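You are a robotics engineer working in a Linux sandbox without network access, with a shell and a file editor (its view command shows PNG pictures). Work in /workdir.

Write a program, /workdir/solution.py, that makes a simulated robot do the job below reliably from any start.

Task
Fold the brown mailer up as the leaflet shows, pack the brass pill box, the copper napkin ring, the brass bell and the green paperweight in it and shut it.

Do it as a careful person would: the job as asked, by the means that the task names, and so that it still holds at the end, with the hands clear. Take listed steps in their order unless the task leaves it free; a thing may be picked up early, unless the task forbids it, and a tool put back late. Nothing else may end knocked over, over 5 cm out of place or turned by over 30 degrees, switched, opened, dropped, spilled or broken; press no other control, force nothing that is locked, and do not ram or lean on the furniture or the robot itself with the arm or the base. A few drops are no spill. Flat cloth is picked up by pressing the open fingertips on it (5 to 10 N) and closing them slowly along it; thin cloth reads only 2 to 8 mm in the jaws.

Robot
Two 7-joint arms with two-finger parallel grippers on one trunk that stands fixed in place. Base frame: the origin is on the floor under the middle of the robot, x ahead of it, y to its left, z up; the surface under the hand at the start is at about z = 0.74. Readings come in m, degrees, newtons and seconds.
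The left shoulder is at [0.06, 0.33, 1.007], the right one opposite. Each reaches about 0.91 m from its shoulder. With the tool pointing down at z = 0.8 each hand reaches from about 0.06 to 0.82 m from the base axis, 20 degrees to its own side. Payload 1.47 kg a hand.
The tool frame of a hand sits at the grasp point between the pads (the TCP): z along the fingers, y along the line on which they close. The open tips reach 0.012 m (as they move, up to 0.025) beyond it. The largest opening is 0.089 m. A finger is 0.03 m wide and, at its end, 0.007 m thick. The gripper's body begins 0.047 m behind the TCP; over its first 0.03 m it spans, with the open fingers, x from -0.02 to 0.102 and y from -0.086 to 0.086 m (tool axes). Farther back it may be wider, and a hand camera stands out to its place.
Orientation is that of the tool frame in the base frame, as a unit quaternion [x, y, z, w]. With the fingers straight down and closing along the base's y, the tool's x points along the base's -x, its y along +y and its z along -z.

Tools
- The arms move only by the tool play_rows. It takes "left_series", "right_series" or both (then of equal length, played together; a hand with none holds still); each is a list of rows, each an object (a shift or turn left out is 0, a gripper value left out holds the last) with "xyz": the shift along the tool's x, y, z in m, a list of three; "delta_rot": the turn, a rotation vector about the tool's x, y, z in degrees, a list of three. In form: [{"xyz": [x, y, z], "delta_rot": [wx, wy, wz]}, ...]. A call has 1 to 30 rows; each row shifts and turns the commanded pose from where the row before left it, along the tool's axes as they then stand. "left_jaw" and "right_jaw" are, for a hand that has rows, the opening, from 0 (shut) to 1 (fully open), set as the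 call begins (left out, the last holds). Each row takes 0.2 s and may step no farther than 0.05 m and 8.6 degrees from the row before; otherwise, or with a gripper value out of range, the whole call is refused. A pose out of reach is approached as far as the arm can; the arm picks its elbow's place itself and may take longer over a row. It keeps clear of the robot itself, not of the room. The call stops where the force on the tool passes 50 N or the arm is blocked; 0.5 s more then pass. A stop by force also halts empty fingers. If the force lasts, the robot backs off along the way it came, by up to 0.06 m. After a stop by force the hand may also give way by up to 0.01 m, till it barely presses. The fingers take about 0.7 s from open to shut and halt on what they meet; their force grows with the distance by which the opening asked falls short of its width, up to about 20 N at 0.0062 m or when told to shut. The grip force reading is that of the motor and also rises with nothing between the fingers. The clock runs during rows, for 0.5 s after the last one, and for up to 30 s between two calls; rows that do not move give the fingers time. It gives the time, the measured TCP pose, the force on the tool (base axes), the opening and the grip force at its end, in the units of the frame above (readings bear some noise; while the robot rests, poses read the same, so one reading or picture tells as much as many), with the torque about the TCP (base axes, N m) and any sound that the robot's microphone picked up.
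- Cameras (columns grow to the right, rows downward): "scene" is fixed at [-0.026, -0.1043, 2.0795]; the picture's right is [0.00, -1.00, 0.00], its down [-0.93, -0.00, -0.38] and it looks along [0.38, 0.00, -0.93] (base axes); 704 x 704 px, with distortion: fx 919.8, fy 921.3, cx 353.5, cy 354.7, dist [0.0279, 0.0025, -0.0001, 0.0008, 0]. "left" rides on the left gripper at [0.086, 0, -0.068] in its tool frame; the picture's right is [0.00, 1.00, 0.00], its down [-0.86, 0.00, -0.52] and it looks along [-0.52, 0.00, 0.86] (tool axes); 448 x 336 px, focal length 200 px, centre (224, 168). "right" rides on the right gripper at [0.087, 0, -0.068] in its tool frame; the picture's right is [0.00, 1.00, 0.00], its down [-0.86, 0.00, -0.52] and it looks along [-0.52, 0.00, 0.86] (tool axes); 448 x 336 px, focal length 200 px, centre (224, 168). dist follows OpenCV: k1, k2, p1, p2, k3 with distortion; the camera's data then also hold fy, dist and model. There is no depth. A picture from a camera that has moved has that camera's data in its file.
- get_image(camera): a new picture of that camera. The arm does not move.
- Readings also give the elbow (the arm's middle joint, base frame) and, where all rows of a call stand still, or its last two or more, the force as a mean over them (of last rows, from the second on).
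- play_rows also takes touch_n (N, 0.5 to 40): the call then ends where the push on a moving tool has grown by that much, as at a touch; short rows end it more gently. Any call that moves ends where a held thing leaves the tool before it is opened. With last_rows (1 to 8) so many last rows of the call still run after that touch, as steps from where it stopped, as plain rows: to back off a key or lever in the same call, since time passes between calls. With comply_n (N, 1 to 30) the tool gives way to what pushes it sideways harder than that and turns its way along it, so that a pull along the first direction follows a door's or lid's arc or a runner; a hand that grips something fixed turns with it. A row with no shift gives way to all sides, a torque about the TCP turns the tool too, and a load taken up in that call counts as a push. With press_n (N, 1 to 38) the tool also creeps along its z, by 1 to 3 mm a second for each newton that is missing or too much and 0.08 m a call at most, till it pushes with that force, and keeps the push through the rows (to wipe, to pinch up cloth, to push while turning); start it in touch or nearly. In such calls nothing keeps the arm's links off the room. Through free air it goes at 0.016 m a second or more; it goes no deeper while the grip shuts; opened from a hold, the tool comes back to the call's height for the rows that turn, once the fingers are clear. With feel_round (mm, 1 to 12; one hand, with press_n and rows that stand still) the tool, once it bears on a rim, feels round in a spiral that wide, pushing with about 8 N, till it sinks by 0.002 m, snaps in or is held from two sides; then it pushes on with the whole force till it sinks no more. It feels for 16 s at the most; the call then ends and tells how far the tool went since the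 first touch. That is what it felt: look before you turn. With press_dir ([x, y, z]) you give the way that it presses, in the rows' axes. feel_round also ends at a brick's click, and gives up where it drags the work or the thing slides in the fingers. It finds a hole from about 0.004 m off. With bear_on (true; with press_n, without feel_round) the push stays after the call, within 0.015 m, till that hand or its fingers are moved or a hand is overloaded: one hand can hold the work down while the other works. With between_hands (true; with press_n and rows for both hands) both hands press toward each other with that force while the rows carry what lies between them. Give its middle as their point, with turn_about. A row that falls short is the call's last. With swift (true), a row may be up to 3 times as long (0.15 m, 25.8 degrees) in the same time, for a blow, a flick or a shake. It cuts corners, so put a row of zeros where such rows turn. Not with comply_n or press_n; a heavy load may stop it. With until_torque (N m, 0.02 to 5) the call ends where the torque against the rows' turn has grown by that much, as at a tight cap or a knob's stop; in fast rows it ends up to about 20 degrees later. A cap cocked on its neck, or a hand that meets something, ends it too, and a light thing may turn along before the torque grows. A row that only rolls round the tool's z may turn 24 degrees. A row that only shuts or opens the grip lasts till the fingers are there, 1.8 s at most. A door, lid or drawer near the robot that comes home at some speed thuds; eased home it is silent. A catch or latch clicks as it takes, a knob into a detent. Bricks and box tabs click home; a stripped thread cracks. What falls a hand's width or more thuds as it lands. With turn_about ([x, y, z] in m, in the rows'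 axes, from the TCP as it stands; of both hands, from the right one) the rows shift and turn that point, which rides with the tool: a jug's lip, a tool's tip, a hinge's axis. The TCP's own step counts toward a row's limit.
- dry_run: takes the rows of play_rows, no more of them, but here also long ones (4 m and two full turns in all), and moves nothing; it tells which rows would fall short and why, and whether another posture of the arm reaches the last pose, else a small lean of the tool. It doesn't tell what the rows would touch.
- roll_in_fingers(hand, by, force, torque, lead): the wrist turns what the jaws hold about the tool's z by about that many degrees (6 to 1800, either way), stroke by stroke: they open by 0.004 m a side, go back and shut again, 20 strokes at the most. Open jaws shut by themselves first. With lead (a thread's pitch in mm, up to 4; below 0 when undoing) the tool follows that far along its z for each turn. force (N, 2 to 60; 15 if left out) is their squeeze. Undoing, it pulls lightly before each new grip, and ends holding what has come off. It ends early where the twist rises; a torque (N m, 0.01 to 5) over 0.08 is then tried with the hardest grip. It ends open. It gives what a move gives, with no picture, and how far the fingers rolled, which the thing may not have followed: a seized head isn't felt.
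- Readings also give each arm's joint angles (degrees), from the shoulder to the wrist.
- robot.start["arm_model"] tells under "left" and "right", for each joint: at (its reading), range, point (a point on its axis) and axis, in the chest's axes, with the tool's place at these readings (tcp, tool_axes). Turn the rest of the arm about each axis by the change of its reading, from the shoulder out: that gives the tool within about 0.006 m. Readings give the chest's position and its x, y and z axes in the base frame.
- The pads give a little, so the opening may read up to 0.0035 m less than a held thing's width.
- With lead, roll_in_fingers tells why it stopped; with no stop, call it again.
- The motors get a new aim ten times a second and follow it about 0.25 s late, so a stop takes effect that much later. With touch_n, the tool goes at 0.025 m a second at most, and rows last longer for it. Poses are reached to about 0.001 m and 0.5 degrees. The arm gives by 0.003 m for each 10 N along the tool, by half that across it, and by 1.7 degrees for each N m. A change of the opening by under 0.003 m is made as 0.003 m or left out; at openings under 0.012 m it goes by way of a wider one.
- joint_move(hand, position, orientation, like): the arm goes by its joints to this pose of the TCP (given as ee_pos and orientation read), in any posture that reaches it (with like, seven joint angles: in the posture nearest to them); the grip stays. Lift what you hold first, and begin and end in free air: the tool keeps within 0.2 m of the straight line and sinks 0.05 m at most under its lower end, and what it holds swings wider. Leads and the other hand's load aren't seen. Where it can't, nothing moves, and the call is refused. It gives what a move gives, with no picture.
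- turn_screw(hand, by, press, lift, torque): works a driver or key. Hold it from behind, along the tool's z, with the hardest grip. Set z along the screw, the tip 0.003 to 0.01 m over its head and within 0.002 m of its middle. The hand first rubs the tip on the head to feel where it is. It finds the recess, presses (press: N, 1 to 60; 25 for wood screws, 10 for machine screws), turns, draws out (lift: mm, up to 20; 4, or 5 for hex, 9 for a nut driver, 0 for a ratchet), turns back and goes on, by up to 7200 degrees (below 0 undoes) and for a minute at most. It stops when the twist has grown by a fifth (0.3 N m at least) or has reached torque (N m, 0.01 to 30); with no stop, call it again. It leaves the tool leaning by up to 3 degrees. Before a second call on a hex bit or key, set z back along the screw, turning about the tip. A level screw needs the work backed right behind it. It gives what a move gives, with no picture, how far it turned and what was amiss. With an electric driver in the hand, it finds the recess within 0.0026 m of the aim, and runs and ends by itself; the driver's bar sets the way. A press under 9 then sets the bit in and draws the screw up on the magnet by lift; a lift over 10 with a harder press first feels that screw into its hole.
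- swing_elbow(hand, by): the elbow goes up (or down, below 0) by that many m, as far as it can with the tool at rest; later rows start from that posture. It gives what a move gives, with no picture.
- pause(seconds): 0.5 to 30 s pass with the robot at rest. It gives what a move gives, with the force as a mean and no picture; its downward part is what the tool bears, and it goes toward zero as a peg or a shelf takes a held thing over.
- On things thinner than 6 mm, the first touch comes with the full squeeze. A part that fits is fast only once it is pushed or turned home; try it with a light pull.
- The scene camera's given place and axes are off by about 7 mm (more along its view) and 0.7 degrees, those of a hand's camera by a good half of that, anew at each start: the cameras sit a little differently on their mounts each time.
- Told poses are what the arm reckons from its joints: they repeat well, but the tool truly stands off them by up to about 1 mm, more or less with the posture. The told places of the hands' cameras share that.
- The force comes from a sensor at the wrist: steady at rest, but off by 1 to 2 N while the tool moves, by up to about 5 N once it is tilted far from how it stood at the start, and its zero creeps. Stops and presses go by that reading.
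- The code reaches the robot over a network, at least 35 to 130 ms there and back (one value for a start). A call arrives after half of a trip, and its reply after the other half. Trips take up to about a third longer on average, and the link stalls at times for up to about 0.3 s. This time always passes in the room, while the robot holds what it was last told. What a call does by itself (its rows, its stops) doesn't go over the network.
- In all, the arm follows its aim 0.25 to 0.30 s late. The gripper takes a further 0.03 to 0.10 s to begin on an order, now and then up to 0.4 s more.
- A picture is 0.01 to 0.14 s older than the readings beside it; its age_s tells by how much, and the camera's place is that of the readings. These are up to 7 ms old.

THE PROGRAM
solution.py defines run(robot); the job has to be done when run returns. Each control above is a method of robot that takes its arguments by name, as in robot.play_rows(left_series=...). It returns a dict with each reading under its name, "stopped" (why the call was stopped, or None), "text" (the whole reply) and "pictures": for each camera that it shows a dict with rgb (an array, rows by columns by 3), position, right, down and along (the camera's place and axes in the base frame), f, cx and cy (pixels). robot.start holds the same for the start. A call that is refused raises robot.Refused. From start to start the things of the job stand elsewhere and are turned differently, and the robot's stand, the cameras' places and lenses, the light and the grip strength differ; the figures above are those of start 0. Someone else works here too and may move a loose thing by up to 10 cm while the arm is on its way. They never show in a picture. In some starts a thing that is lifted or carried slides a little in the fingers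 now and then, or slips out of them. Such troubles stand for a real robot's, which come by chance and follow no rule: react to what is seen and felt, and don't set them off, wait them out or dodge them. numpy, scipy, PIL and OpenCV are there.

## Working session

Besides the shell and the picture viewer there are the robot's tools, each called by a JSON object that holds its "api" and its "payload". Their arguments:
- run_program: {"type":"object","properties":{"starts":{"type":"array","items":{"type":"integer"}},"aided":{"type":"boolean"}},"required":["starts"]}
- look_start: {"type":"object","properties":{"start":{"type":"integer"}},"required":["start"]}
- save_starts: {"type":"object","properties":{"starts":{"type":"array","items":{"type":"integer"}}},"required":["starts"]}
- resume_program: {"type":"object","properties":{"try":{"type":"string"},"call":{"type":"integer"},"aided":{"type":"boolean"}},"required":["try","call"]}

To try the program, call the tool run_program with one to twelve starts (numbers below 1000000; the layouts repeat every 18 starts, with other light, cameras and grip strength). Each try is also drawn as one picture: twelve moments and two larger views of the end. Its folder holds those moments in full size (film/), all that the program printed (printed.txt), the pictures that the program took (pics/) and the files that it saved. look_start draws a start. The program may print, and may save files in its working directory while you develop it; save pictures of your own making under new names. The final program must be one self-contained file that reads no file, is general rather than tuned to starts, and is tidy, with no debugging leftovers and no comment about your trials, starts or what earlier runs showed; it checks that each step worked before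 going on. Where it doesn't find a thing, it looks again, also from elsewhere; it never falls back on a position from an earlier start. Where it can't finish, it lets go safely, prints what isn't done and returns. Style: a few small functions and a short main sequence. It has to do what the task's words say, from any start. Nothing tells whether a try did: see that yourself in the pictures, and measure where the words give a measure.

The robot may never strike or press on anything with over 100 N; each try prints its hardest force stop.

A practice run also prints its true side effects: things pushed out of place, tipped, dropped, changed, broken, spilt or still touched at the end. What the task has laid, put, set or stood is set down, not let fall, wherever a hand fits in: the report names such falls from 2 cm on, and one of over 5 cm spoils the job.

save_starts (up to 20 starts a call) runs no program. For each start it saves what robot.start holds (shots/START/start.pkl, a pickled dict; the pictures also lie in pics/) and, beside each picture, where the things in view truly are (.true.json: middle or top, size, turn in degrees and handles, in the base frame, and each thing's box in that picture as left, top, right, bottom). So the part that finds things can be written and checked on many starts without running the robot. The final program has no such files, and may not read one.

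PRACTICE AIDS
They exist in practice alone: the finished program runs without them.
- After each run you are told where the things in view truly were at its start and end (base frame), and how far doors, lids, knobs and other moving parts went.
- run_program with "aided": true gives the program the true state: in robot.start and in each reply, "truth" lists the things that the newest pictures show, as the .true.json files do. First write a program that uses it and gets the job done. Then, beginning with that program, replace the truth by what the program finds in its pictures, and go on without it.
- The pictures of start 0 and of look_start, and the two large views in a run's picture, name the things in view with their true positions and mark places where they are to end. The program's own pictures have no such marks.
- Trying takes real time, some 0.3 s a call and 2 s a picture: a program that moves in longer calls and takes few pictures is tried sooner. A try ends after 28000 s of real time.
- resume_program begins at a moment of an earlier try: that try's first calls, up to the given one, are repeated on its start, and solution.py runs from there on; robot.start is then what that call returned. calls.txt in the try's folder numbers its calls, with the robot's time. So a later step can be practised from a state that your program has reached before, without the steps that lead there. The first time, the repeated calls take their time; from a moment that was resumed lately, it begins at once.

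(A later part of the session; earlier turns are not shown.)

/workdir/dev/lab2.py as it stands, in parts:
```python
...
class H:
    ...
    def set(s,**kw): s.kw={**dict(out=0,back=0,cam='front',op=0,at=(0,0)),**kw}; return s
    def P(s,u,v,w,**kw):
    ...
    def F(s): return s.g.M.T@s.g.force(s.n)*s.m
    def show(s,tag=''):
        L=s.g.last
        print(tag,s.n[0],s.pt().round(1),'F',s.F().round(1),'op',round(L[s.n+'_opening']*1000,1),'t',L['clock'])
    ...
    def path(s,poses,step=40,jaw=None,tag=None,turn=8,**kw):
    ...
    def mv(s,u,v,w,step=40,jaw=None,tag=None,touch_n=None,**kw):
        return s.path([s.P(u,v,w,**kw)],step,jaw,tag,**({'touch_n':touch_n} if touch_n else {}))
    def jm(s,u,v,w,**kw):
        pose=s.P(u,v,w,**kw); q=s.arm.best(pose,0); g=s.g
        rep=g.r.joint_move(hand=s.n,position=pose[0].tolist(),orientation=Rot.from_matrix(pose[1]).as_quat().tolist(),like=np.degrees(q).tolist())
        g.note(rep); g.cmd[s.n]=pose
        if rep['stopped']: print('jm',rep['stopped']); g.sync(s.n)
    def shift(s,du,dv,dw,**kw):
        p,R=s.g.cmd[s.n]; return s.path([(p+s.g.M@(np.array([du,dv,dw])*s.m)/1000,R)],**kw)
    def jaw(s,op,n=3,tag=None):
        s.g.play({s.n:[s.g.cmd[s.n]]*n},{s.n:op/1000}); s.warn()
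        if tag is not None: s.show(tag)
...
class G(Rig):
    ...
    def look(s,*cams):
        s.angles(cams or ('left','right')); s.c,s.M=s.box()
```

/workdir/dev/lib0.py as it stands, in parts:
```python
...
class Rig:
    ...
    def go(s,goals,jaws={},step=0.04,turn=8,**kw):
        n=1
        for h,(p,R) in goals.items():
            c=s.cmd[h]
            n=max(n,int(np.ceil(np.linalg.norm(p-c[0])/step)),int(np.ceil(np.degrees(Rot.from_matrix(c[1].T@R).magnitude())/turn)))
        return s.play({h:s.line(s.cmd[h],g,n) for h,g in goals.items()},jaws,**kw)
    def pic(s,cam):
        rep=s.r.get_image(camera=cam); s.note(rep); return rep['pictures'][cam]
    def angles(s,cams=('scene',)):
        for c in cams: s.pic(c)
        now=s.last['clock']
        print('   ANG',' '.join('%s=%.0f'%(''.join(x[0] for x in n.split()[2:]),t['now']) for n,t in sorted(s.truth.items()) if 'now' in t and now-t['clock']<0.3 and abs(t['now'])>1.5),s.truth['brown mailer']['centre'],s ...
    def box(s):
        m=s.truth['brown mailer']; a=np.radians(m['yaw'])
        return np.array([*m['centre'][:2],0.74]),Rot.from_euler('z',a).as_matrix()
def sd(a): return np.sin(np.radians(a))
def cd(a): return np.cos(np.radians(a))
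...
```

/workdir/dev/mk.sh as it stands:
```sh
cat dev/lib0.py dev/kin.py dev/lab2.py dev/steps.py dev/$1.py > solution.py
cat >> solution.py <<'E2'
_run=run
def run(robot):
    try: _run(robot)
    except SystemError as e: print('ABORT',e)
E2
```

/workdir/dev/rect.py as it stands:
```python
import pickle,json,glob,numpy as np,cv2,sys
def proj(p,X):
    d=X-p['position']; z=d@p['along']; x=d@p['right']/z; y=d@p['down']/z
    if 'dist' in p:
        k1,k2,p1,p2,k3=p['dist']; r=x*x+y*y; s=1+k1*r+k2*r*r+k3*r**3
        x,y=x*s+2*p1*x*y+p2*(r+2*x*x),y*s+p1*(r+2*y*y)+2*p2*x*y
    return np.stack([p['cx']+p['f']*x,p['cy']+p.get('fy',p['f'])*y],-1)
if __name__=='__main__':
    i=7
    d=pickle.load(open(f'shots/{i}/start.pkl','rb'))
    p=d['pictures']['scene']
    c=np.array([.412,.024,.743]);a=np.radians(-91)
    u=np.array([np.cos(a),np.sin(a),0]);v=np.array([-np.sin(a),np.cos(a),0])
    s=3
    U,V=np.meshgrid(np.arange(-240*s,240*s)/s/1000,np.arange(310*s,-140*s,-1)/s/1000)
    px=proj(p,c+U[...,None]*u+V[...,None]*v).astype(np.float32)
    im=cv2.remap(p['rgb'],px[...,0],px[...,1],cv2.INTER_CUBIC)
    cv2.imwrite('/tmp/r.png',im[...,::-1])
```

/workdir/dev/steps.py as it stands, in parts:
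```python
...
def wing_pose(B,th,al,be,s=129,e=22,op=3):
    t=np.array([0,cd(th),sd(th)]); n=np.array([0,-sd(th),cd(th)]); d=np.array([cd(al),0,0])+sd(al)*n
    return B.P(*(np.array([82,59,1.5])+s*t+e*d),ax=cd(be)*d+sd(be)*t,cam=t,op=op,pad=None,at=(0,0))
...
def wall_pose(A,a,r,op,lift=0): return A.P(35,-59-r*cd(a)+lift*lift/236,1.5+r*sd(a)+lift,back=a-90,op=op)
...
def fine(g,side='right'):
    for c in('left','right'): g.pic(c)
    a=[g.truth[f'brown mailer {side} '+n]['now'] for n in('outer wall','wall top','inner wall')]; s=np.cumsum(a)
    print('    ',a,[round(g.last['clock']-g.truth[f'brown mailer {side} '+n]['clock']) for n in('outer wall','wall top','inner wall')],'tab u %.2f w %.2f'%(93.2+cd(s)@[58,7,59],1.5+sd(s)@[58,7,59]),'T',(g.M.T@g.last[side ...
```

{"api": "resume_program", "payload": {"try": "040_start17", "call": 218, "aided": true}}

```text
start 17: the program ran to its end; ended at 237 s after 46 calls; force stops 0; side effects: order box left front ear is still touched; order box left back ear is still touched; picture: runs/050_start17/film.png
truly, at the start (base frame, m): brown mailer middle [0.475, -0.036, 0.741], turned -85.0 degrees; brass pill box middle [0.407, 0.306, 0.751], turned 72.0 degrees; brown mailer inside top [0.479, -0.036, 0.743], turned -85.0 degrees; copper napkin ring middle [0.607, 0.298, 0.753], turned 92.0 degrees; brass bell middle [0.394, -0.298, 0.756], turned -61.0 degrees; green paperweight middle [0.634, -0.183, 0.749], turned 23.0 degrees; brown mailer left inner wall middle [0.459, 0.15, 0.741], turned to 0.0 degrees (shut 90.0, open 0.0); brown mailer left wall top middle [0.461, 0.118, 0.741], turned to 0.0 degrees (shut 90.0, open 0.0); brown mailer left outer wall middle [0.464, 0.086, 0.741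], turned to -0.0 degrees (shut 90.0, open 0.0); brown mailer left back ear middle [0.551, 0.087, 0.741], turned to 0.0 degrees (shut 90.0, open 0.0); brown mailer left front ear middle [0.378, 0.072, 0.741], turned to -0.0 degrees (shut 90.0, open 0.0); brown mailer right front ear middle [0.398, -0.16, 0.741], turned to -0.0 degrees (shut 90.0, open 0.0); brown mailer right wall top middle [0.488, -0.191, 0.741], turned to 0.0 degrees (shut 90.0, open 0.0); brown mailer right inner wall middle [0.491, -0.222, 0.741], turned to 0.0 degrees (shut 90.0, open 0.0); brown mailer right outer wall middle [0.485, -0.159, 0.741], turned to -0.0 degrees (shut 90.0, open 0.0); brown mailer left lid wing middle [0.641, 0.082, 0.741], turned to 0.0 degrees (shut 90.0, open 0.0)
truly, at the end (base frame, m): brown mailer middle [0.482, -0.051, 0.741], turned -88.0 degrees; brass pill box middle [0.407, 0.306, 0.751], turned 72.0 degrees; brown mailer inside top [0.486, -0.051, 0.743], turned -88.0 degrees; copper napkin ring middle [0.607, 0.298, 0.753], turned 92.0 degrees; brass bell middle [0.392, -0.377, 0.756], turned -60.0 degrees; green paperweight middle [0.634, -0.183, 0.749], turned 23.0 degrees; brown mailer right wall top middle [0.485, -0.141, 0.801], turned to 69.5 degrees (shut 90.0, open 0.0); brown mailer right inner wall middle [0.485, -0.137, 0.773], turned to 109.3 degrees (shut 90.0, open 0.0); brown mailer right outer wall middle [0.485, -0.144, 0.771], turned to 89.9 degrees (shut 90.0, open 0.0); brown mailer left front ear middle [0.446, 0.034, 0.769], turned to 97.7 degrees (shut 90.0, open 0.0); brown mailer right front ear middle [0.453, -0.142, 0.769], turned to 89.6 degrees (shut 90.0, open 0.0); brown mailer left back ear middle [0.513, 0.031, 0.769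], turned to 109.6 degrees (shut 90.0, open 0.0); brown mailer left outer wall middle [0.478, 0.071, 0.742], turned to 0.6 degrees (shut 90.0, open 0.0); brown mailer left lid wing middle [0.527, 0.053, 0.858], turned to 20.6 degrees (shut 90.0, open 0.0); brown mailer right lid wing middle [0.542, -0.152, 0.858], turned to 0.3 degrees (shut 90.0, open 0.0); brown mailer left wall top middle [0.476, 0.104, 0.742], turned to -0.0 degrees (shut 90.0, open 0.0)
truly, parts that move: brown mailer left inner wall turns from 90 (shut) to 0 (open) degrees: 0 at the start, 0 to 0 on the way, 0 at the end; brown mailer left wall top turns from 90 (shut) to 0 (open) degrees: 0 at the start, 0 to 0 on the way, -0 at the end; brown mailer left outer wall turns from 90 (shut) to 0 (open) degrees: -0 at the start, -0 to 1.7 on the way, 0.6 at the end; brown mailer left back ear turns from 90 (shut) to 0 (open) degrees: 0 at the start, 0 to 111.8 on the way, 109.6 at the end; brown mailer left front ear turns from 90 (shut) to 0 (open) degrees: -0 at the start, -0 to 99.9 on the way, 97.7 at the end; brown mailer right front ear turns from 90 (shut) to 0 (open) degrees: -0 at the start, -0 to 89.6 on the way, 89.6 at the end; brown mailer right wall top turns from 90 (shut) to 0 (open) degrees: 0 at the start, 0 to 70 on the way, 69.5 at the end; brown mailer right inner wall turns from 90 (shut) to 0 (open) degrees: 0 at the start, 0 to 110.9 on the way, 109.3 at the end
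   ANG bw=92 fw=92 lbe=112 lfe=100 llw=21 rfe=90 riw=107 row=90 rwt=70 [0.481, -0.049, 0.741] -88.0 0
loosen l [73.8 -0.7 62.8] F [-1.  -0.2  3.9] op 25.2 t 220.0
   ANG bw=91 fw=91 lbe=111 lfe=99 llw=21 rfe=90 riw=106 row=90 rwt=70 [0.481, -0.049, 0.741] -88.0 0
     [89.7, 69.7, 106.6] [0, 0, 0] tab u 82.84 w 3.11 T [ 0.1  -0.1   0.02] 0.6
sq r [90.7 -1.   5.2] F [-0.7 -0.3  0. ] op 9.6 t 222.6
     [90.0, 69.4, 110.6] [0, 0, 0] tab u 86.65 w 2.96 T [ 0.07 -0.11  0.07] 4.1
     [89.7, 69.7, 106.9] [0, 0, 0] tab u 83.14 w 3.09 T [ 0.11 -0.11  0.02] 0.1
sq r [91.3 -0.8 10.8] F [-0.4 -1.4 -2.7] op 9.6 t 225.1
     [90.0, 69.4, 110.6] [0, 0, 0] tab u 86.65 w 2.96 T [ 0.1  -0.38  0.09] 12.2
rub r [90.5 -0.7  5.5] F [ 1.4 -5.4  9.9] op 9.6 t 226.6
     [90.0, 69.5, 110.6] [0, 0, 0] tab u 86.75 w 2.95 T [ 0.04 -0.13  0.08] 11.2
     [89.6, 69.9, 105.6] [0, 0, 0] tab u 82.01 w 3.17 T [ 0.12 -0.08  0.02] 0.2
lean r [91.  24.8 21.4] F [-0.7 -0.8  0.2] op 15.7 t 230.1
     [89.6, 70.0, 105.4] [0, 0, 0] tab u 81.90 w 3.16 T [ 0.1  -0.09 -0.04] 0.0
sq r [90.8 25.4 19.8] F [ 0.1 -2.5  8.1] op 10.4 t 231.4
     [89.9, 69.2, 109.6] [0, 0, 0] tab u 85.42 w 3.01 T [ 0.07 -0.09 -0.01] 7.0
15 r [91.2 25.8 15.3] F [ 0.5 -1.6  7.1] op 9.6 t 232.3
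     [90.0, 69.1, 110.9] [0, 0, 0] tab u 86.66 w 3.00 T [ 0.06 -0.16  0.  ] 5.2
12 r [91.2 25.7 14.8] F [ 0.3 -3.5 16.3] op 9.6 t 233.2
     [90.0, 69.1, 110.9] [0, 1, 0] tab u 86.66 w 3.00 T [-0.2  -0.18 -0.02] 5.1
9 r [91.3 25.4 14.1] F [-0.3 -4.3 24.5] op 9.6 t 234.1
     [90.0, 69.1, 110.6] [0, 2, 0] tab u 86.35 w 3.00 T [-0.57 -0.26 -0.03] 5.3
6 r [91.3 25.3 13.7] F [ 0.6 -6.  32.4] op 9.6 t 235.0
     [89.9, 69.1, 110.0] [0, 3, 0] tab u 85.74 w 3.02 T [-0.9  -0.25 -0.08] 5.1
     [89.9, 69.5, 109.3] [0, 0, 0] tab u 85.41 w 2.98 T [ 0.09 -0.07 -0.02] 0.0
   ANG bw=92 fw=92 lbe=110 lfe=98 llw=21 rfe=90 riw=109 row=90 rwt=70 [0.482, -0.051, 0.741] -88.0 0
```

```bash
cd /workdir && tail -1 runs/050_start17/calls.txt; cat > dev/e14.py <<'E'
def run(robot):
    g=G(robot); g.look('left','right')
    B=g.R; A=g.L; cams=[A.n,B.n]
    B.set(cam='front',op=10,back=-30)
    B.path([B.P(91,0,90,back=0)]); fine(g); B.jaw(0)
    A.set(cam='out',op=24); A.path([A.P(72,3,60),A.P(120,-10,100)]); fine(g); g.look(*cams)
    B.set(cam=-45)
    B.path([B.P(89,0,75)])
    for w in (65,63,61,59,57,55,53,51,49,47,45):
        B.path([B.P(89,0,w)],tag=w); h=g.last['text']; fine(g)
        if B.F()[2]>40 or 'click' in h: break
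    B.path([B.P(89,0,75)]); fine(g); g.angles(cams)
E
sh dev/mk.sh e14
```

```text
264 236.8 s get_image
```

{"api": "resume_program", "payload": {"try": "050_start17", "call": 264, "aided": true}}

```text
start 17: the program ran to its end; ended at 255 s after 47 calls; force stops 0; side effects: none; picture: runs/051_start17/film.png
truly, at the start (base frame, m): brown mailer middle [0.475, -0.036, 0.741], turned -85.0 degrees; brass pill box middle [0.407, 0.306, 0.751], turned 72.0 degrees; brown mailer inside top [0.479, -0.036, 0.743], turned -85.0 degrees; copper napkin ring middle [0.607, 0.298, 0.753], turned 92.0 degrees; brass bell middle [0.394, -0.298, 0.756], turned -61.0 degrees; green paperweight middle [0.634, -0.183, 0.749], turned 23.0 degrees; brown mailer left inner wall middle [0.459, 0.15, 0.741], turned to 0.0 degrees (shut 90.0, open 0.0); brown mailer left wall top middle [0.461, 0.118, 0.741], turned to 0.0 degrees (shut 90.0, open 0.0); brown mailer left outer wall middle [0.464, 0.086, 0.741], turned to -0.0 degrees (shut 90.0, open 0.0); brown mailer left back ear middle [0.551, 0.087, 0.741], turned to 0.0 degrees (shut 90.0, open 0.0); brown mailer left front ear middle [0.378, 0.072, 0.741], turned to -0.0 degrees (shut 90.0, open 0.0); brown mailer right front ear middle [0.398, -0.16, 0.741], turned to -0.0 degrees (shut 90.0, open 0.0); brown mailer right wall top middle [0.488, -0.191, 0.741], turned to 0.0 degrees (shut 90.0, open 0.0); brown mailer right inner wall middle [0.491, -0.222, 0.741], turned to 0.0 degrees (shut 90.0, open 0.0); brown mailer right outer wall middle [0.485, -0.159, 0.741], turned to -0.0 degrees (shut 90.0, open 0.0); brown mailer left lid wing middle [0.641, 0.082, 0.741], turned to 0.0 degrees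 (shut 90.0, open 0.0)
truly, at the end (base frame, m): brown mailer middle [0.488, -0.046, 0.741], turned -91.0 degrees; brass pill box middle [0.407, 0.306, 0.751], turned 72.0 degrees; brown mailer inside top [0.492, -0.047, 0.743], turned -91.0 degrees; copper napkin ring middle [0.607, 0.298, 0.753], turned 92.0 degrees; brass bell middle [0.392, -0.377, 0.756], turned -60.0 degrees; green paperweight middle [0.634, -0.183, 0.749], turned 23.0 degrees; brown mailer right wall top middle [0.485, -0.137, 0.8], turned to 90.1 degrees (shut 90.0, open 0.0); brown mailer right lid wing middle [0.548, -0.151, 0.858], turned to 0.3 degrees (shut 90.0, open 0.0); brown mailer right inner wall middle [0.485, -0.133, 0.771], turned to 89.2 degrees (shut 90.0, open 0.0); brown mailer right outer wall middle [0.485, -0.14, 0.771], turned to 89.5 degrees (shut 90.0, open 0.0); brown mailer right front ear middle [0.451, -0.136, 0.77], turned to 89.5 degrees (shut 90.0, open 0.0); brown mailer left lid wing middle [0.547, 0.054, 0.858], turned to 19.3 degrees (shut 90.0, open 0.0); brown mailer left front ear middle [0.456, 0.048, 0.77], turned to 80.8 degrees (shut 90.0, open 0.0); brown mailer left back ear middle [0.524, 0.046, 0.77], turned to 82.4 degrees (shut 90.0, open 0.0); brown mailer lid middle [0.551, -0.048, 0.857], turned to -0.7 degrees (shut 90.0, open 0.0); brown mailer left outer wall middle [0.491, 0.076, 0.742], turned to 0.5 degrees (shut 90.0, open 0.0)
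truly, parts that move: brown mailer left inner wall turns from 90 (shut) to 0 (open) degrees: 0 at the start, 0 to 0 on the way, 0 at the end; brown mailer left wall top turns from 90 (shut) to 0 (open) degrees: 0 at the start, 0 to 0 on the way, -0 at the end; brown mailer left outer wall turns from 90 (shut) to 0 (open) degrees: -0 at the start, -0 to 1.7 on the way, 0.5 at the end; brown mailer left back ear turns from 90 (shut) to 0 (open) degrees: 0 at the start, 0 to 111.8 on the way, 82.4 at the end; brown mailer left front ear turns from 90 (shut) to 0 (open) degrees: -0 at the start, -0 to 99.9 on the way, 80.8 at the end; brown mailer right front ear turns from 90 (shut) to 0 (open) degrees: -0 at the start, -0 to 90 on the way, 89.5 at the end; brown mailer right wall top turns from 90 (shut) to 0 (open) degrees: 0 at the start, 0 to 91.3 on the way, 90.1 at the end; brown mailer right inner wall turns from 90 (shut) to 0 (open) degrees: 0 at the start, 0 to 110.9 on the way, 89.2 at the end
   ANG fw=92 lbe=110 lfe=98 llw=21 rfe=90 riw=109 row=90 rwt=70 [0.482, -0.051, 0.741] -88.0 0
     [89.9, 69.5, 109.3] [0, 0, 0] tab u 85.41 w 2.98 T [ 0.12 -0.11  0.  ] 0.0
   resync left [-0.0011  0.0017 -0.0033]
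     [89.9, 69.5, 109.3] [0, 0, 0] tab u 85.41 w 2.98 T [ 0.09 -0.13  0.01] 21.6
   ANG lbe=83 lfe=81 llw=19 riw=109 row=90 rwt=70 [0.487, -0.047, 0.741] -91.0 0
65 r [89.8  0.1 65.1] F [-0.8 -0.7 -0.2] op 0.0 t 245.9
     [89.9, 69.5, 109.3] [0, 0, 0] tab u 85.41 w 2.98 T [ 0.12 -0.13  0.01] 21.1
63 r [89.7 -0.  63.6] F [-0.9 -0.7 -0.3] op 0.0 t 246.8
     [89.9, 69.5, 109.3] [0, 0, 0] tab u 85.41 w 2.98 T [ 0.12 -0.13  0.01] 21.3
61 r [89.6  0.1 63.2] F [-0.1 -2.8  4.9] op 0.0 t 247.7
     [89.8, 69.5, 109.3] [0, 0, 0] tab u 85.41 w 2.99 T [ 0.09 -0.11  0.  ] 21.5
59 r [89.5  0.4 62.9] F [ 0.5 -4.7  9.3] op 0.0 t 248.6
     [89.8, 69.8, 109.1] [0, 0, 0] tab u 85.50 w 2.95 T [ 0.08 -0.14  0.01] 21.9
57 r [89.3  0.9 62.8] F [ 1.1 -6.  14.1] op 0.0 t 249.5
     [89.8, 70.2, 108.7] [0, 0, 0] tab u 85.49 w 2.91 T [ 0.05 -0.14  0.02] 22.0
55 r [89.3  1.1 62.9] F [ 1.5 -7.4 18.7] op 0.0 t 250.4
     [89.8, 70.6, 108.3] [0, 0, 0] tab u 85.47 w 2.86 T [ 0.01 -0.15  0.03] 22.2
53 r [89.3  1.1 62.8] F [ 1.9 -8.5 21.4] op 0.0 t 251.3
     [89.7, 71.0, 107.9] [0, 0, 0] tab u 85.46 w 2.83 T [-0.01 -0.15  0.04] 22.2
51 r [89.3  1.1 62.7] F [  2.8 -10.7  26.1] op 0.0 t 252.2
     [89.7, 71.3, 107.6] [0, 0, 0] tab u 85.44 w 2.80 T [-0.06 -0.15  0.04] 21.5
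49 r [89.2  1.2 62.6] F [  3.3 -12.9  31.2] op 0.0 t 253.0
     [89.7, 71.7, 107.3] [0, 0, 0] tab u 85.53 w 2.75 T [-0.09 -0.15  0.04] 22.0
     ! heard: click, click
47 r [87.8  1.3 60.4] F [  0.7 -11.6  30.6] op 0.0 t 253.9
     [90.4, 91.3, 89.1] [0, 0, 0] tab u 86.62 w 0.30 T [-0.2  -0.15  0.05] 22.7
     [89.5, 90.1, 89.2] [0, 0, 0] tab u 85.47 w 0.56 T [ 0.13 -0.09  0.01] 21.2
   ANG lbe=82 lfe=81 llw=19 rfe=90 riw=89 row=90 rwt=90 [0.488, -0.046, 0.741] -91.0 0
```

```bash
cd /workdir
python3 - <<'E'
import json,glob,numpy as np,cv2,pickle,sys
sys.path.insert(0,'dev')
from rect import proj
ims=[]
for i in range(18):
    d=pickle.load(open(f'shots/{i}/start.pkl','rb')); p=d['pictures']['scene']
    s=.004
    Y,X=np.meshgrid(np.arange(0.64,-0.64,-s),np.arange(1.1,0.15,-s))
    px=proj(p,np.stack([X,Y,X*0+.74],-1)).astype(np.float32)
    im=cv2.remap(p['rgb'],px[...,0],px[...,1],cv2.INTER_AREA).copy()
    T={}
    for f in glob.glob(f'shots/{i}/pics/*.true.json'):
        for t in json.load(open(f))['things']: T[t['name']]=t
    P=lambda x,y:(int((0.64-y)/s),int((1.1-x)/s))
    m=T['brown mailer']; a=np.radians(m['yaw'])
    half=[(0,-116),(120,-114),(144,-100),(144,-59),(214,-54),(214,54),(144,59),(144,100),(120,114),(84,117),(130,168),(130,207),(82,228),(77,282),(0,282)]
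    pts=np.array(half+[(-u,v) for u,v in half[::-1]])/1000
    W=pts@np.array([[np.cos(a),np.sin(a)],[-np.sin(a),np.cos(a)]])+m['centre'][:2]
    cv2.polylines(im,[np.array([P(*w) for w in W])],True,(255,255,0),1)
    for n,t in T.items():
        if 'mailer' not in n and 'goal' not in n: cv2.circle(im,P(*t['centre'][:2]),7,(255,0,255),1)
    cv2.drawMarker(im,P(.45,0),(255,0,0),0,10)
    cv2.putText(im,str(i),(5,20),0,.6,(255,255,0),2); ims.append(im)
    print(i,m['centre'][:2],m['yaw'],[(n[:9],t['centre'][:2]) for n,t in sorted(T.items()) if 'mailer' not in n and 'goal' not in n])
cv2.imwrite('/tmp/a.png',np.vstack([np.hstack((ims+[ims[0]*0]*2)[k:k+5]) for k in(0,5,10,15)])[...,::-1])
E
```

```text
0 [0.401, -0.052] -106.0 [('brass bel', [0.435, -0.343]), ('brass pil', [0.395, 0.271]), ('copper na', [0.628, 0.167]), ('green pap', [0.519, -0.374])]
1 [0.448, -0.049] -95.0 [('brass bel', [0.566, -0.3]), ('brass pil', [0.457, 0.248]), ('copper na', [0.759, 0.166]), ('green pap', [0.57, -0.21])]
2 [0.549, 0.028] -124.0 [('brass bel', [0.539, -0.308]), ('brass pil', [0.446, 0.253]), ('copper na', [0.533, 0.357]), ('green pap', [0.603, -0.199])]
3 [0.548, -0.088] -80.0 [('brass bel', [0.495, -0.316]), ('brass pil', [0.646, 0.232]), ('copper na', [0.692, 0.135]), ('green pap', [0.713, -0.273])]
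4 [0.479, -0.027] 16.0 [('brass bel', [0.49, -0.242]), ('brass pil', [0.412, 0.369]), ('copper na', [0.738, 0.095]), ('green pap', [0.314, -0.187])]
5 [0.389, 0.058] -98.0 [('brass bel', [0.364, -0.337]), ('brass pil', [0.541, 0.345]), ('copper na', [0.633, 0.234]), ('green pap', [0.531, -0.288]), ('leaflet', [0.768, -0.315])]
6 [0.47, -0.044] -79.0 [('brass bel', [0.437, -0.351]), ('brass pil', [0.466, 0.224]), ('copper na', [0.555, 0.22]), ('green pap', [0.639, -0.302])]
7 [0.412, 0.024] -91.0 [('brass bel', [0.414, -0.265]), ('brass pil', [0.402, 0.344]), ('copper na', [0.633, 0.324]), ('green pap', [0.666, -0.212])]
8 [0.369, 0.006] -97.0 [('brass bel', [0.313, -0.269]), ('brass pil', [0.313, 0.256]), ('copper na', [0.544, 0.254]), ('green pap', [0.522, -0.256])]
9 [0.503, 0.032] -90.0 [('brass bel', [0.603, -0.317]), ('brass pil', [0.368, 0.261]), ('copper na', [0.635, 0.288]), ('green pap', [0.495, -0.286])]
10 [0.426, 0.106] -113.0 [('brass bel', [0.408, -0.28]), ('brass pil', [0.597, 0.401]), ('copper na', [0.428, 0.376]), ('green pap', [0.606, -0.184])]
11 [0.367, 0.01] -90.0 [('brass bel', [0.344, -0.344]), ('brass pil', [0.605, 0.221]), ('copper na', [0.496, 0.245]), ('green pap', [0.459, -0.334])]
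12 [0.393, 0.042] -88.0 [('brass bel', [0.555, -0.237]), ('brass pil', [0.379, 0.42]), ('copper na', [0.649, 0.324]), ('green pap', [0.606, -0.178])]
13 [0.403, -0.017] -119.0 [('brass bel', [0.654, -0.274]), ('brass pil', [0.521, 0.235]), ('copper na', [0.413, 0.354]), ('green pap', [0.463, -0.282])]
14 [0.409, -0.005] -90.0 [('brass bel', [0.583, -0.387]), ('brass pil', [0.638, 0.195]), ('copper na', [0.369, 0.322]), ('green pap', [0.589, -0.281])]
15 [0.62, 0.057] 135.0 [('brass bel', [0.672, -0.246]), ('brass pil', [0.683, 0.246]), ('copper na', [0.443, 0.297]), ('green pap', [0.522, -0.268])]
16 [0.629, -0.071] 14.0 [('brass bel', [0.72, -0.236]), ('brass pil', [0.548, 0.292]), ('copper na', [0.478, 0.223]), ('green pap', [0.541, -0.31])]
17 [0.475, -0.036] -85.0 [('brass bel', [0.394, -0.298]), ('brass pil', [0.407, 0.306]), ('copper na', [0.607, 0.298]), ('green pap', [0.634, -0.183])]
```

View /tmp/a.png

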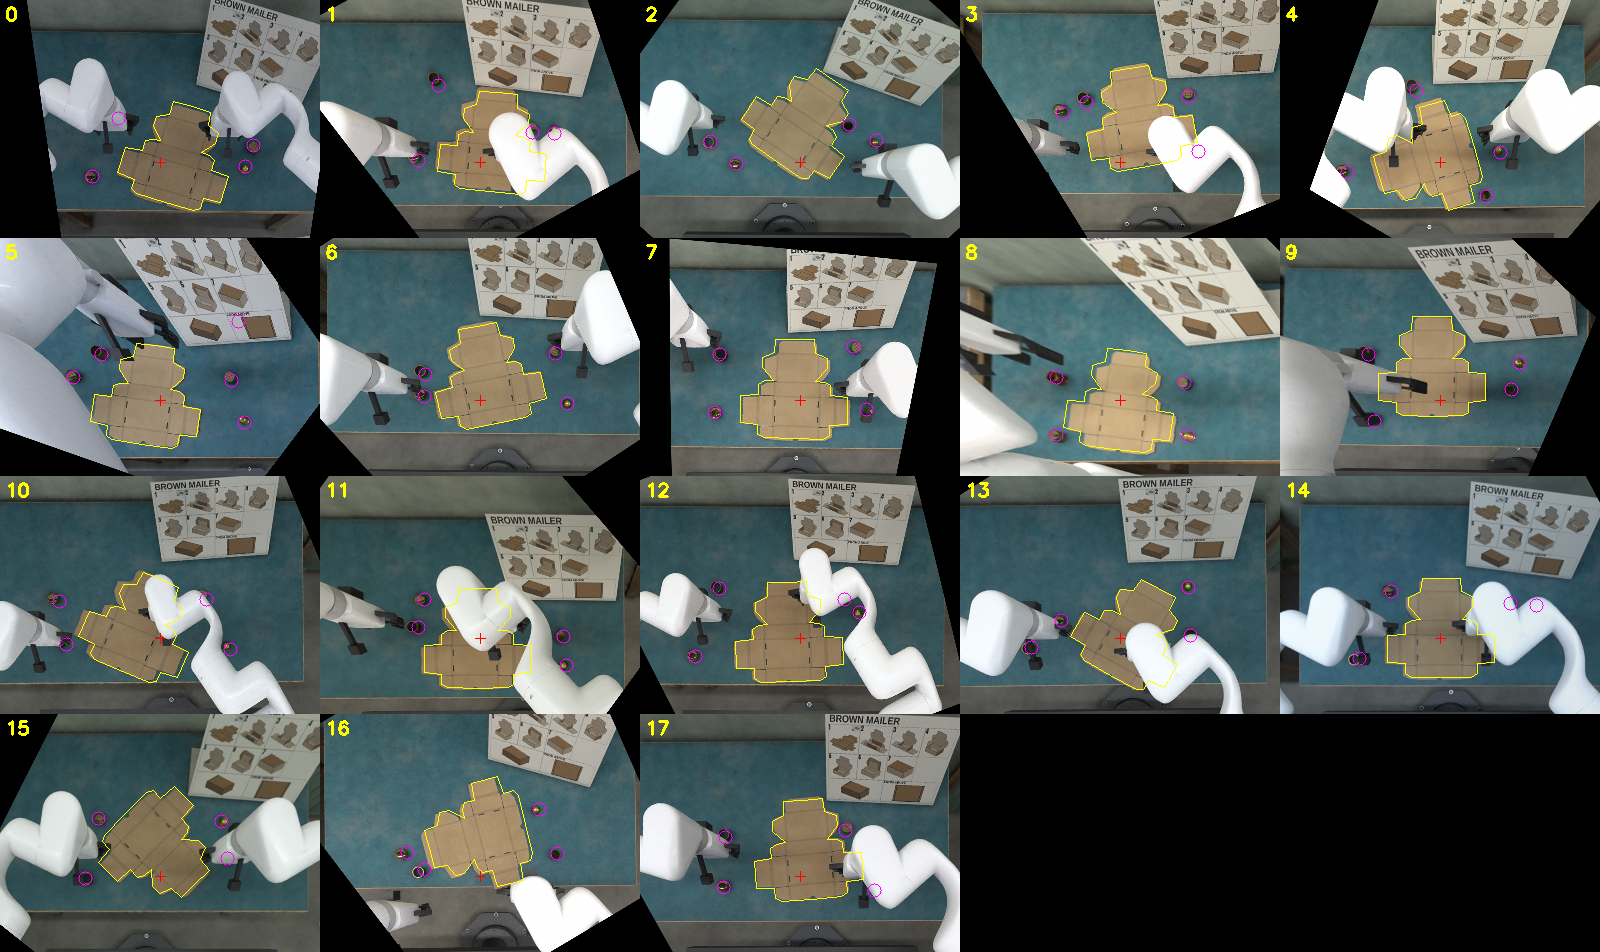

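```bash
cd /workdir && cat > dev/e14.py <<'E'
def run(robot):
    g=G(robot); g.look('scene','left','right')
    c0,M0=g.c,g.M
    def both(du,dv,a,w,**kw):
        out={}
        for h in (g.L,g.R):
            out[h.n]=h.P(130*cd(a)+h.s*du,h.s*130*sd(a)+dv,w)
        return out
    for out,op,w in ((0,0,0),(0,0,-4),(12,0,-1),(-10,40,-1),(12,40,-1)):
        for h in (g.L,g.R):
            h.set(cam='back',out=out,op=op,pad=(1,0) if out>0 else (-1,0))
            if w==0: h.jm(130,0,80)
        g.go(both(0,0,0,20),jaws={'left':op/1000,'right':op/1000}); g.go(both(0,0,0,20))
        g.go(both(0,0,0,w),step=.006); g.L.show('press'); g.R.show()
        for du,dv,a in ((0,-50,0),(0,-50,20)):
            g.go(both(du,dv,a,w),step=.006); g.L.show('drag'); g.R.show()
            for c in('left','right','scene'): g.pic(c)
            c,M=g.box(); print('   moved',(g.M.T@(c-g.c)*1000).round(),np.degrees(Rot.from_matrix(g.M.T@M).as_rotvec()[2]))
        g.go(both(du,dv,a,25)); g.look('left','right','scene')
        if out==12 and op==0: continue
        g.go(both(0,0,0,20)); g.go(both(0,0,0,w),step=.006); g.go(both(15,45,-20,w),step=.006); g.go(both(15,45,-20,25)); g.look('left','right','scene')
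E
sh dev/mk.sh e14
```

```text
(no output)
```

{"api": "run_program", "payload": {"starts": [7], "aided": true}}

```text
start 7: the program ran to its end; ended at 83 s after 108 calls; force stops 0; side effects: none; picture: runs/052_start7/film.png
truly, at the start (base frame, m): brown mailer middle [0.412, 0.024, 0.741], turned -91.0 degrees; brass pill box middle [0.402, 0.344, 0.751], turned -30.0 degrees; brown mailer inside top [0.416, 0.024, 0.743], turned -91.0 degrees; copper napkin ring middle [0.633, 0.324, 0.753], turned 86.0 degrees; brass bell middle [0.414, -0.265, 0.756], turned -72.0 degrees; green paperweight middle [0.666, -0.212, 0.749], turned 12.0 degrees; brown mailer right inner wall middle [0.408, -0.162, 0.741], turned to 0.0 degrees (shut 90.0, open 0.0); brown mailer right wall top middle [0.409, -0.131, 0.741], turned to 0.0 degrees (shut 90.0, open 0.0); brown mailer right outer wall middle [0.41, -0.098, 0.741], turned to -0.0 degrees (shut 90.0, open 0.0); brown mailer right back ear middle [0.496, -0.093, 0.741], turned to 0.0 degrees (shut 90.0, open 0.0); brown mailer right front ear middle [0.323, -0.09, 0.741], turned to -0.0 degrees (shut 90.0, open 0.0); brown mailer right lid wing middle [0.586, -0.082, 0.741], turned to 0.0 degrees (shut 90.0, open 0.0); brown mailer back wall middle [0.5, 0.023, 0.741], turned to -0.0 degrees (shut 90.0, open 0.0); brown mailer front wall middle [0.324, 0.026, 0.741], turned to 0.0 degrees (shut 90.0, open 0.0); brown mailer left inner wall middle [0.415, 0.211, 0.741], turned to 0.0 degrees (shut 90.0, open 0.0); brown mailer lid middle [0.586, 0.021, 0.741], turned to -0.0 degrees (shut 90.0, open 0.0)
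truly, at the end (base frame, m): brown mailer middle [0.291, 0.023, 0.742], turned -56.0 degrees; brass pill box middle [0.402, 0.344, 0.751], turned -30.0 degrees; brown mailer inside top [0.294, 0.025, 0.743], turned -56.0 degrees; copper napkin ring middle [0.633, 0.324, 0.753], turned 86.0 degrees; brass bell middle [0.414, -0.265, 0.756], turned -72.0 degrees; green paperweight middle [0.666, -0.212, 0.749], turned 12.0 degrees; brown mailer right outer wall middle [0.359, -0.078, 0.742], turned to -0.0 degrees (shut 90.0, open 0.0); brown mailer left back ear middle [0.298, 0.168, 0.742], turned to 0.0 degrees (shut 90.0, open 0.0); brown mailer right wall top middle [0.378, -0.105, 0.742], turned to 0.2 degrees (shut 90.0, open 0.0); brown mailer right inner wall middle [0.395, -0.132, 0.742], turned to -0.0 degrees (shut 90.0, open 0.0); brown mailer right front ear middle [0.284, -0.122, 0.742], turned to 0.0 degrees (shut 90.0, open 0.0); brown mailer left outer wall middle [0.222, 0.125, 0.742], turned to 0.1 degrees (shut 90.0, open 0.0); brown mailer right back ear middle [0.428, -0.024, 0.742], turned to 0.0 degrees (shut 90.0, open 0.0); brown mailer left lid wing middle [0.378, 0.207, 0.742], turned to 0.0 degrees (shut 90.0, open 0.0); brown mailer back wall middle [0.364, 0.072, 0.742], turned to -0.0 degrees (shut 90.0, open 0.0); brown mailer left wall top middle [0.204, 0.151, 0.742], turned to 1.2 degrees (shut 90.0, open 0.0)
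truly, parts that move: brown mailer right inner wall turns from 90 (shut) to 0 (open) degrees: 0 at the start, 0 to 0 on the way, -0 at the end; brown mailer right wall top turns from 90 (shut) to 0 (open) degrees: 0 at the start, 0 to 0.2 on the way, 0.2 at the end; brown mailer right outer wall turns from 90 (shut) to 0 (open) degrees: -0 at the start, -0 to -0 on the way, -0 at the end; brown mailer right back ear turns from 90 (shut) to 0 (open) degrees: 0 at the start, 0 to 0 on the way, 0 at the end; brown mailer right front ear turns from 90 (shut) to 0 (open) degrees: -0 at the start, -0 to -0 on the way, 0 at the end; brown mailer right lid wing turns from 90 (shut) to 0 (open) degrees: 0 at the start, 0 to 0 on the way, 0 at the end; brown mailer back wall turns from 90 (shut) to 0 (open) degrees: -0 at the start, -0 to -0 on the way, -0 at the end; brown mailer front wall turns from 90 (shut) to 0 (open) degrees: 0 at the start, 0 to 0.1 on the way, 0.1 at the end
   3. ] F [ 2.2 -2.7  7.9] op 0.0 t 11.8
 r [129.8   0.3   2.9] F [ 1.6 -2.9  7.3] op 0.0 t 11.8
drag l [129.4 -47.9   3.1] F [1.4 2.2 5.6] op 0.0 t 14.1
 r [129.7 -47.5   2.7] F [1.3 3.  5.6] op 0.0 t 14.1
   moved [ -0. -40.   0.] 0.0
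drag l [120.9 -93.2   2.9] F [0.3 3.  5.5] op 0.0 t 16.5
 r [121.2  -6.3   2.9] F [ 0.4 -3.6  8.2] op 0.0 t 16.5
   moved [ -5. -37.   0.] 12.0
   ANG  [0.375, 0.03, 0.742] -79.0 0
   ANG  [0.406, 0.027, 0.742] -91.0 0
press l [131.   -0.6   2.7] F [ 2.7 -6.2 17.2] op 0.0 t 28.0
 r [129.1  -0.6   2.6] F [ 4.7 -5.4 17.5] op 0.0 t 28.0
drag l [129.  -45.1   2.8] F [ 2.9  5.6 12.5] op 0.0 t 30.4
 r [127.5 -44.9   2.4] F [ 3.2  5.6 13.1] op 0.0 t 30.4
   moved [ -0. -37.   0.] 0.0
drag l [119.5 -90.    2.9] F [-0.4  5.7 11.2] op 0.0 t 32.7
 r [118.5  -7.5   2.7] F [ 0.8 -7.7 16.5] op 0.0 t 32.7
   moved [ -4. -37.   0.] 13.000000000000002
   ANG  [0.368, 0.033, 0.742] -78.0 0
   ANG  [0.4, 0.032, 0.742] -89.0 0
press l [130.6  -1.5   3.2] F [ 1.4 -4.  10.9] op 0.0 t 44.6
 r [127.9  -1.6   3. ] F [ 0.2 -2.6  8.4] op 0.0 t 44.6
drag l [130.  -47.3   3.2] F [1.  3.8 8.5] op 0.0 t 47.0
 r [127.8 -47.8   2.9] F [2.2 3.2 7.3] op 0.0 t 47.0
   moved [  0. -40.   0.] 0.0
drag l [121.  -92.7   3.4] F [-0.8  3.9  7.3] op 0.0 t 49.4
 r [118.9  -7.6   3. ] F [ 0.3 -4.5  9.3] op 0.0 t 49.4
   moved [ -3. -40.   0.] 12.999999999999998
   ANG  [0.36, 0.034, 0.742] -76.0 0
press l [128.2  -2.    2.1] F [-1.8 -2.5  6.3] op 40.5 t 54.0
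 r [125.7  -1.1   2.2] F [-1.  -1.7  6.6] op 40.5 t 54.0
drag l [129.3 -50.6   1.5] F [-0.5  1.4  4.1] op 40.5 t 56.4
 r [126.4 -48.6   2. ] F [-0.4  2.   4.9] op 40.5 t 56.4
   moved [ -0. -42.   0.] 0.0
drag l [122.3 -96.1   0.8] F [-0.3  1.5  3.3] op 40.5 t 58.7
 r [119.5  -6.9   0.7] F [ 0.3 -1.5  3.3] op 40.5 t 58.7
   moved [ -4. -43.   0.] 14.000000000000014
   ANG  [0.317, 0.027, 0.742] -62.0 0
   ANG  [0.323, 0.028, 0.742] -65.0 0
press l [135.9  -2.3  -0.5] F [10.8 -1.  18.3] op 42.8 t 70.2
 r [128.1  -1.3   2.5] F [ 2.7 -3.2  8.1] op 40.7 t 70.2
drag l [131.1 -52.9  -0.5] F [-0.2  1.4  3.1] op 40.7 t 72.6
 r [127.3 -49.    1.3] F [0.7 2.1 4.4] op 40.5 t 72.6
   moved [ -2. -42.   0.] 0.0
drag l [123.  -97.4  -0.5] F [-0.4  0.7  1.9] op 40.5 t 74.9
 r [119.   -7.2  -0.2] F [-0.2 -1.3  3.1] op 40.5 t 74.9
   moved [ -9. -38.   0.] 11.000000000000016
   resync right [-0.0027  0.0025 -0.0003]
   ANG  [0.285, 0.02, 0.742] -54.0 0
   resync left [-0.0038 -0.0003 -0.0004]
   ANG  [0.291, 0.023, 0.742] -56.0 0
```

```bash
cd /workdir && tail -1 runs/051_start17/calls.txt; cat >> dev/steps.py <<'E'
def grab_front(g,A,a=88):
    A.set(cam='out',out=20)
    A.path([wall_pose(A,a,85,40)],jaw=40); A.path([wall_pose(A,a,30,40)],step=15)
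    A.path([wall_pose(A,a,30,3)]*4,jaw=0,tag='pinch')
def drop_front(g,A,a=88):
    A.set(cam='out',out=20)
    A.path([wall_pose(A,a,30,40)]*2,jaw=40); A.path([wall_pose(A,a,85,40)])
def side2(g,A,B):
    cams=[A.n,B.n]
    B.set(cam='front',op=44,pad=(1,0),out=33).jm(250,0,60); B.jaw(44)
    A.path([A.P(35,-60,31.5+h,back=-2,op=3) for h in(10,20,28)],tag='lifted'); g.angles(cams)
    B.path([B.P(235,0,7),B.P(203,0,7)],step=15,tag='under')
    g.go({A.n:A.P(35,-60,28,back=-2,op=3),B.n:B.P(200,0,10)},step=.008); B.show('down'); g.angles(cams)
    for a,r,o in ((15,102,33),(30,95,33),(50,88,30),(70,80,20),(90,78,8)):
        B.mv(93+r*cd(a),0,r*sd(a),step=12,tag=a,out=o); g.angles(cams)
    B.path([B.P(93+r*cd(a),0,r*sd(a),out=o) for a,r,o in ((70,85,20),(50,95,30),(35,110,35),(30,135,35))]); g.angles(cams)
def roll4(g,A,B):
    cams=[A.n,B.n]
    B.set(cam='front',op=40,pad=(-1,0),out=20)
    B.path([B.P(225,0,90,out=25),B.P(215,0,40,out=25)],jaw=40)
    B.path([B.P(99+100*cd(a),0,100*sd(a)) for a in range(30,91,10)],step=15,tag='up'); g.angles(cams)
    B.path([B.P(u,0,w,out=out) for u,w,out in ((85,96,15),(70,85,10),(62,68,5),(60,55,0),(58,40,0))],step=8,tag='over'); g.angles(cams)
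    B.set(cam='front',pad=(1,0))
    for u,v,w,op,b in ((96,10,26,36,-15),(96,25,19,28,-30),(96,25,18,18,-30)):
        B.path([B.P(u,v,w,op=op,back=b)],step=6,jaw=op,tag=(w,op)); fine(g,B.n)
    B.set(cam='front',back=-30,op=10)
    B.path([B.P(90,25,18)]*3,jaw=7,tag='sq'); fine(g,B.n)
    for want in (10,20,30,36,41,45):
        B.shift(*((B.F()-(0,0,want))*(.3,.3,.36)),tag=want)
        if 'click' in g.last['text']: break
    fine(g,B.n)
    B.path([B.P(90,25,16)]); B.path([B.P(90,25,16)]*2,jaw=24); B.path([B.P(90,10,50,back=-15),B.P(90,0,85,back=0)]); fine(g,B.n)
E
cat > dev/e14.py <<'E'
def run(robot):
    g=G(robot); g.look('left','right')
    A=g.R; B=g.L; cams=[A.n,B.n]
    A.set(cam='out',out=20).jm(60,-60,100)
    grab_front(g,A)
    B.path([wing_pose(B,90,20,30,e=80)],jaw=30); B.path([wing_pose(B,90,20,30,e=26)]); B.jaw(0,tag='wing')
    B.path([wing_pose(B,90,a,30,e=26) for a in(10,0,-10,-20,-28)],tag='bent'); g.angles(cams)
    B.path([wing_pose(B,90,a,30,e=26) for a in(-15,0)]); B.jaw(30); B.path([wing_pose(B,90,0,30,e=90)]); g.angles(cams)
    side2(g,A,B)
    roll4(g,A,B)
    drop_front(g,A); g.look('left','right','scene')
E
sh dev/mk.sh e14
```

```text
311 255.0 s get_image
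```

{"api": "resume_program", "payload": {"try": "051_start17", "call": 311, "aided": true}}

```text
start 17: the program ran to its end; ended at 260 s after 6 calls; force stops 1, the hardest at 63 N; side effects: none; picture: runs/053_start17/film.png
truly, at the start (base frame, m): brown mailer middle [0.475, -0.036, 0.741], turned -85.0 degrees; brass pill box middle [0.407, 0.306, 0.751], turned 72.0 degrees; brown mailer inside top [0.479, -0.036, 0.743], turned -85.0 degrees; copper napkin ring middle [0.607, 0.298, 0.753], turned 92.0 degrees; brass bell middle [0.394, -0.298, 0.756], turned -61.0 degrees; green paperweight middle [0.634, -0.183, 0.749], turned 23.0 degrees; brown mailer left inner wall middle [0.459, 0.15, 0.741], turned to 0.0 degrees (shut 90.0, open 0.0); brown mailer left wall top middle [0.461, 0.118, 0.741], turned to 0.0 degrees (shut 90.0, open 0.0); brown mailer left outer wall middle [0.464, 0.086, 0.741], turned to -0.0 degrees (shut 90.0, open 0.0); brown mailer left back ear middle [0.551, 0.087, 0.741], turned to 0.0 degrees (shut 90.0, open 0.0); brown mailer left front ear middle [0.378, 0.072, 0.741], turned to -0.0 degrees (shut 90.0, open 0.0); brown mailer right front ear middle [0.398, -0.16, 0.741], turned to -0.0 degrees (shut 90.0, open 0.0); brown mailer right wall top middle [0.488, -0.191, 0.741], turned to 0.0 degrees (shut 90.0, open 0.0); brown mailer right inner wall middle [0.491, -0.222, 0.741], turned to 0.0 degrees (shut 90.0, open 0.0); brown mailer right outer wall middle [0.485, -0.159, 0.741], turned to -0.0 degrees (shut 90.0, open 0.0); brown mailer left lid wing middle [0.641, 0.082, 0.741], turned to 0.0 degrees (shut 90.0, open 0.0)
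truly, at the end (base frame, m): brown mailer middle [0.463, -0.031, 0.742], turned -100.0 degrees; brass pill box middle [0.407, 0.306, 0.751], turned 72.0 degrees; brown mailer inside top [0.467, -0.031, 0.743], turned -100.0 degrees; copper napkin ring middle [0.607, 0.298, 0.753], turned 92.0 degrees; brass bell middle [0.392, -0.377, 0.756], turned -60.0 degrees; green paperweight middle [0.634, -0.183, 0.749], turned 23.0 degrees; brown mailer right wall top middle [0.448, -0.119, 0.8], turned to 90.0 degrees (shut 90.0, open 0.0); brown mailer right front ear middle [0.416, -0.114, 0.769], turned to 89.5 degrees (shut 90.0, open 0.0); brown mailer right inner wall middle [0.449, -0.116, 0.771], turned to 89.3 degrees (shut 90.0, open 0.0); brown mailer right outer wall middle [0.447, -0.123, 0.771], turned to 89.5 degrees (shut 90.0, open 0.0); brown mailer left lid wing middle [0.536, 0.06, 0.858], turned to 19.0 degrees (shut 90.0, open 0.0); brown mailer front wall middle [0.406, -0.021, 0.77], turned to 90.9 degrees (shut 90.0, open 0.0); brown mailer left front ear middle [0.447, 0.068, 0.769], turned to 80.7 degrees (shut 90.0, open 0.0); brown mailer left back ear middle [0.513, 0.056, 0.77], turned to 82.3 degrees (shut 90.0, open 0.0); brown mailer right lid wing middle [0.508, -0.143, 0.858], turned to 0.3 degrees (shut 90.0, open 0.0); brown mailer back wall middle [0.522, -0.041, 0.771], turned to 88.3 degrees (shut 90.0, open 0.0)
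truly, parts that move: brown mailer left inner wall turns from 90 (shut) to 0 (open) degrees: 0 at the start, 0 to 0 on the way, 0 at the end; brown mailer left wall top turns from 90 (shut) to 0 (open) degrees: 0 at the start, 0 to 0 on the way, -0 at the end; brown mailer left outer wall turns from 90 (shut) to 0 (open) degrees: -0 at the start, -0 to 0.6 on the way, 0.4 at the end; brown mailer left back ear turns from 90 (shut) to 0 (open) degrees: 0 at the start, 0 to 109.6 on the way, 82.3 at the end; brown mailer left front ear turns from 90 (shut) to 0 (open) degrees: -0 at the start, -0 to 97.8 on the way, 80.7 at the end; brown mailer right front ear turns from 90 (shut) to 0 (open) degrees: -0 at the start, -0 to 90 on the way, 89.5 at the end; brown mailer right wall top turns from 90 (shut) to 0 (open) degrees: 0 at the start, 0 to 91.3 on the way, 90 at the end; brown mailer right inner wall turns from 90 (shut) to 0 (open) degrees: 0 at the start, 0 to 109.3 on the way, 89.3 at the end
   ANG lbe=82 lfe=81 llw=19 rfe=90 riw=89 row=90 rwt=90 [0.488, -0.046, 0.741] -91.0 0
   stopped: stopped in row 1 (right hand): the force on the tool passed its limit at 63 N (the reading
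ABORT force
```

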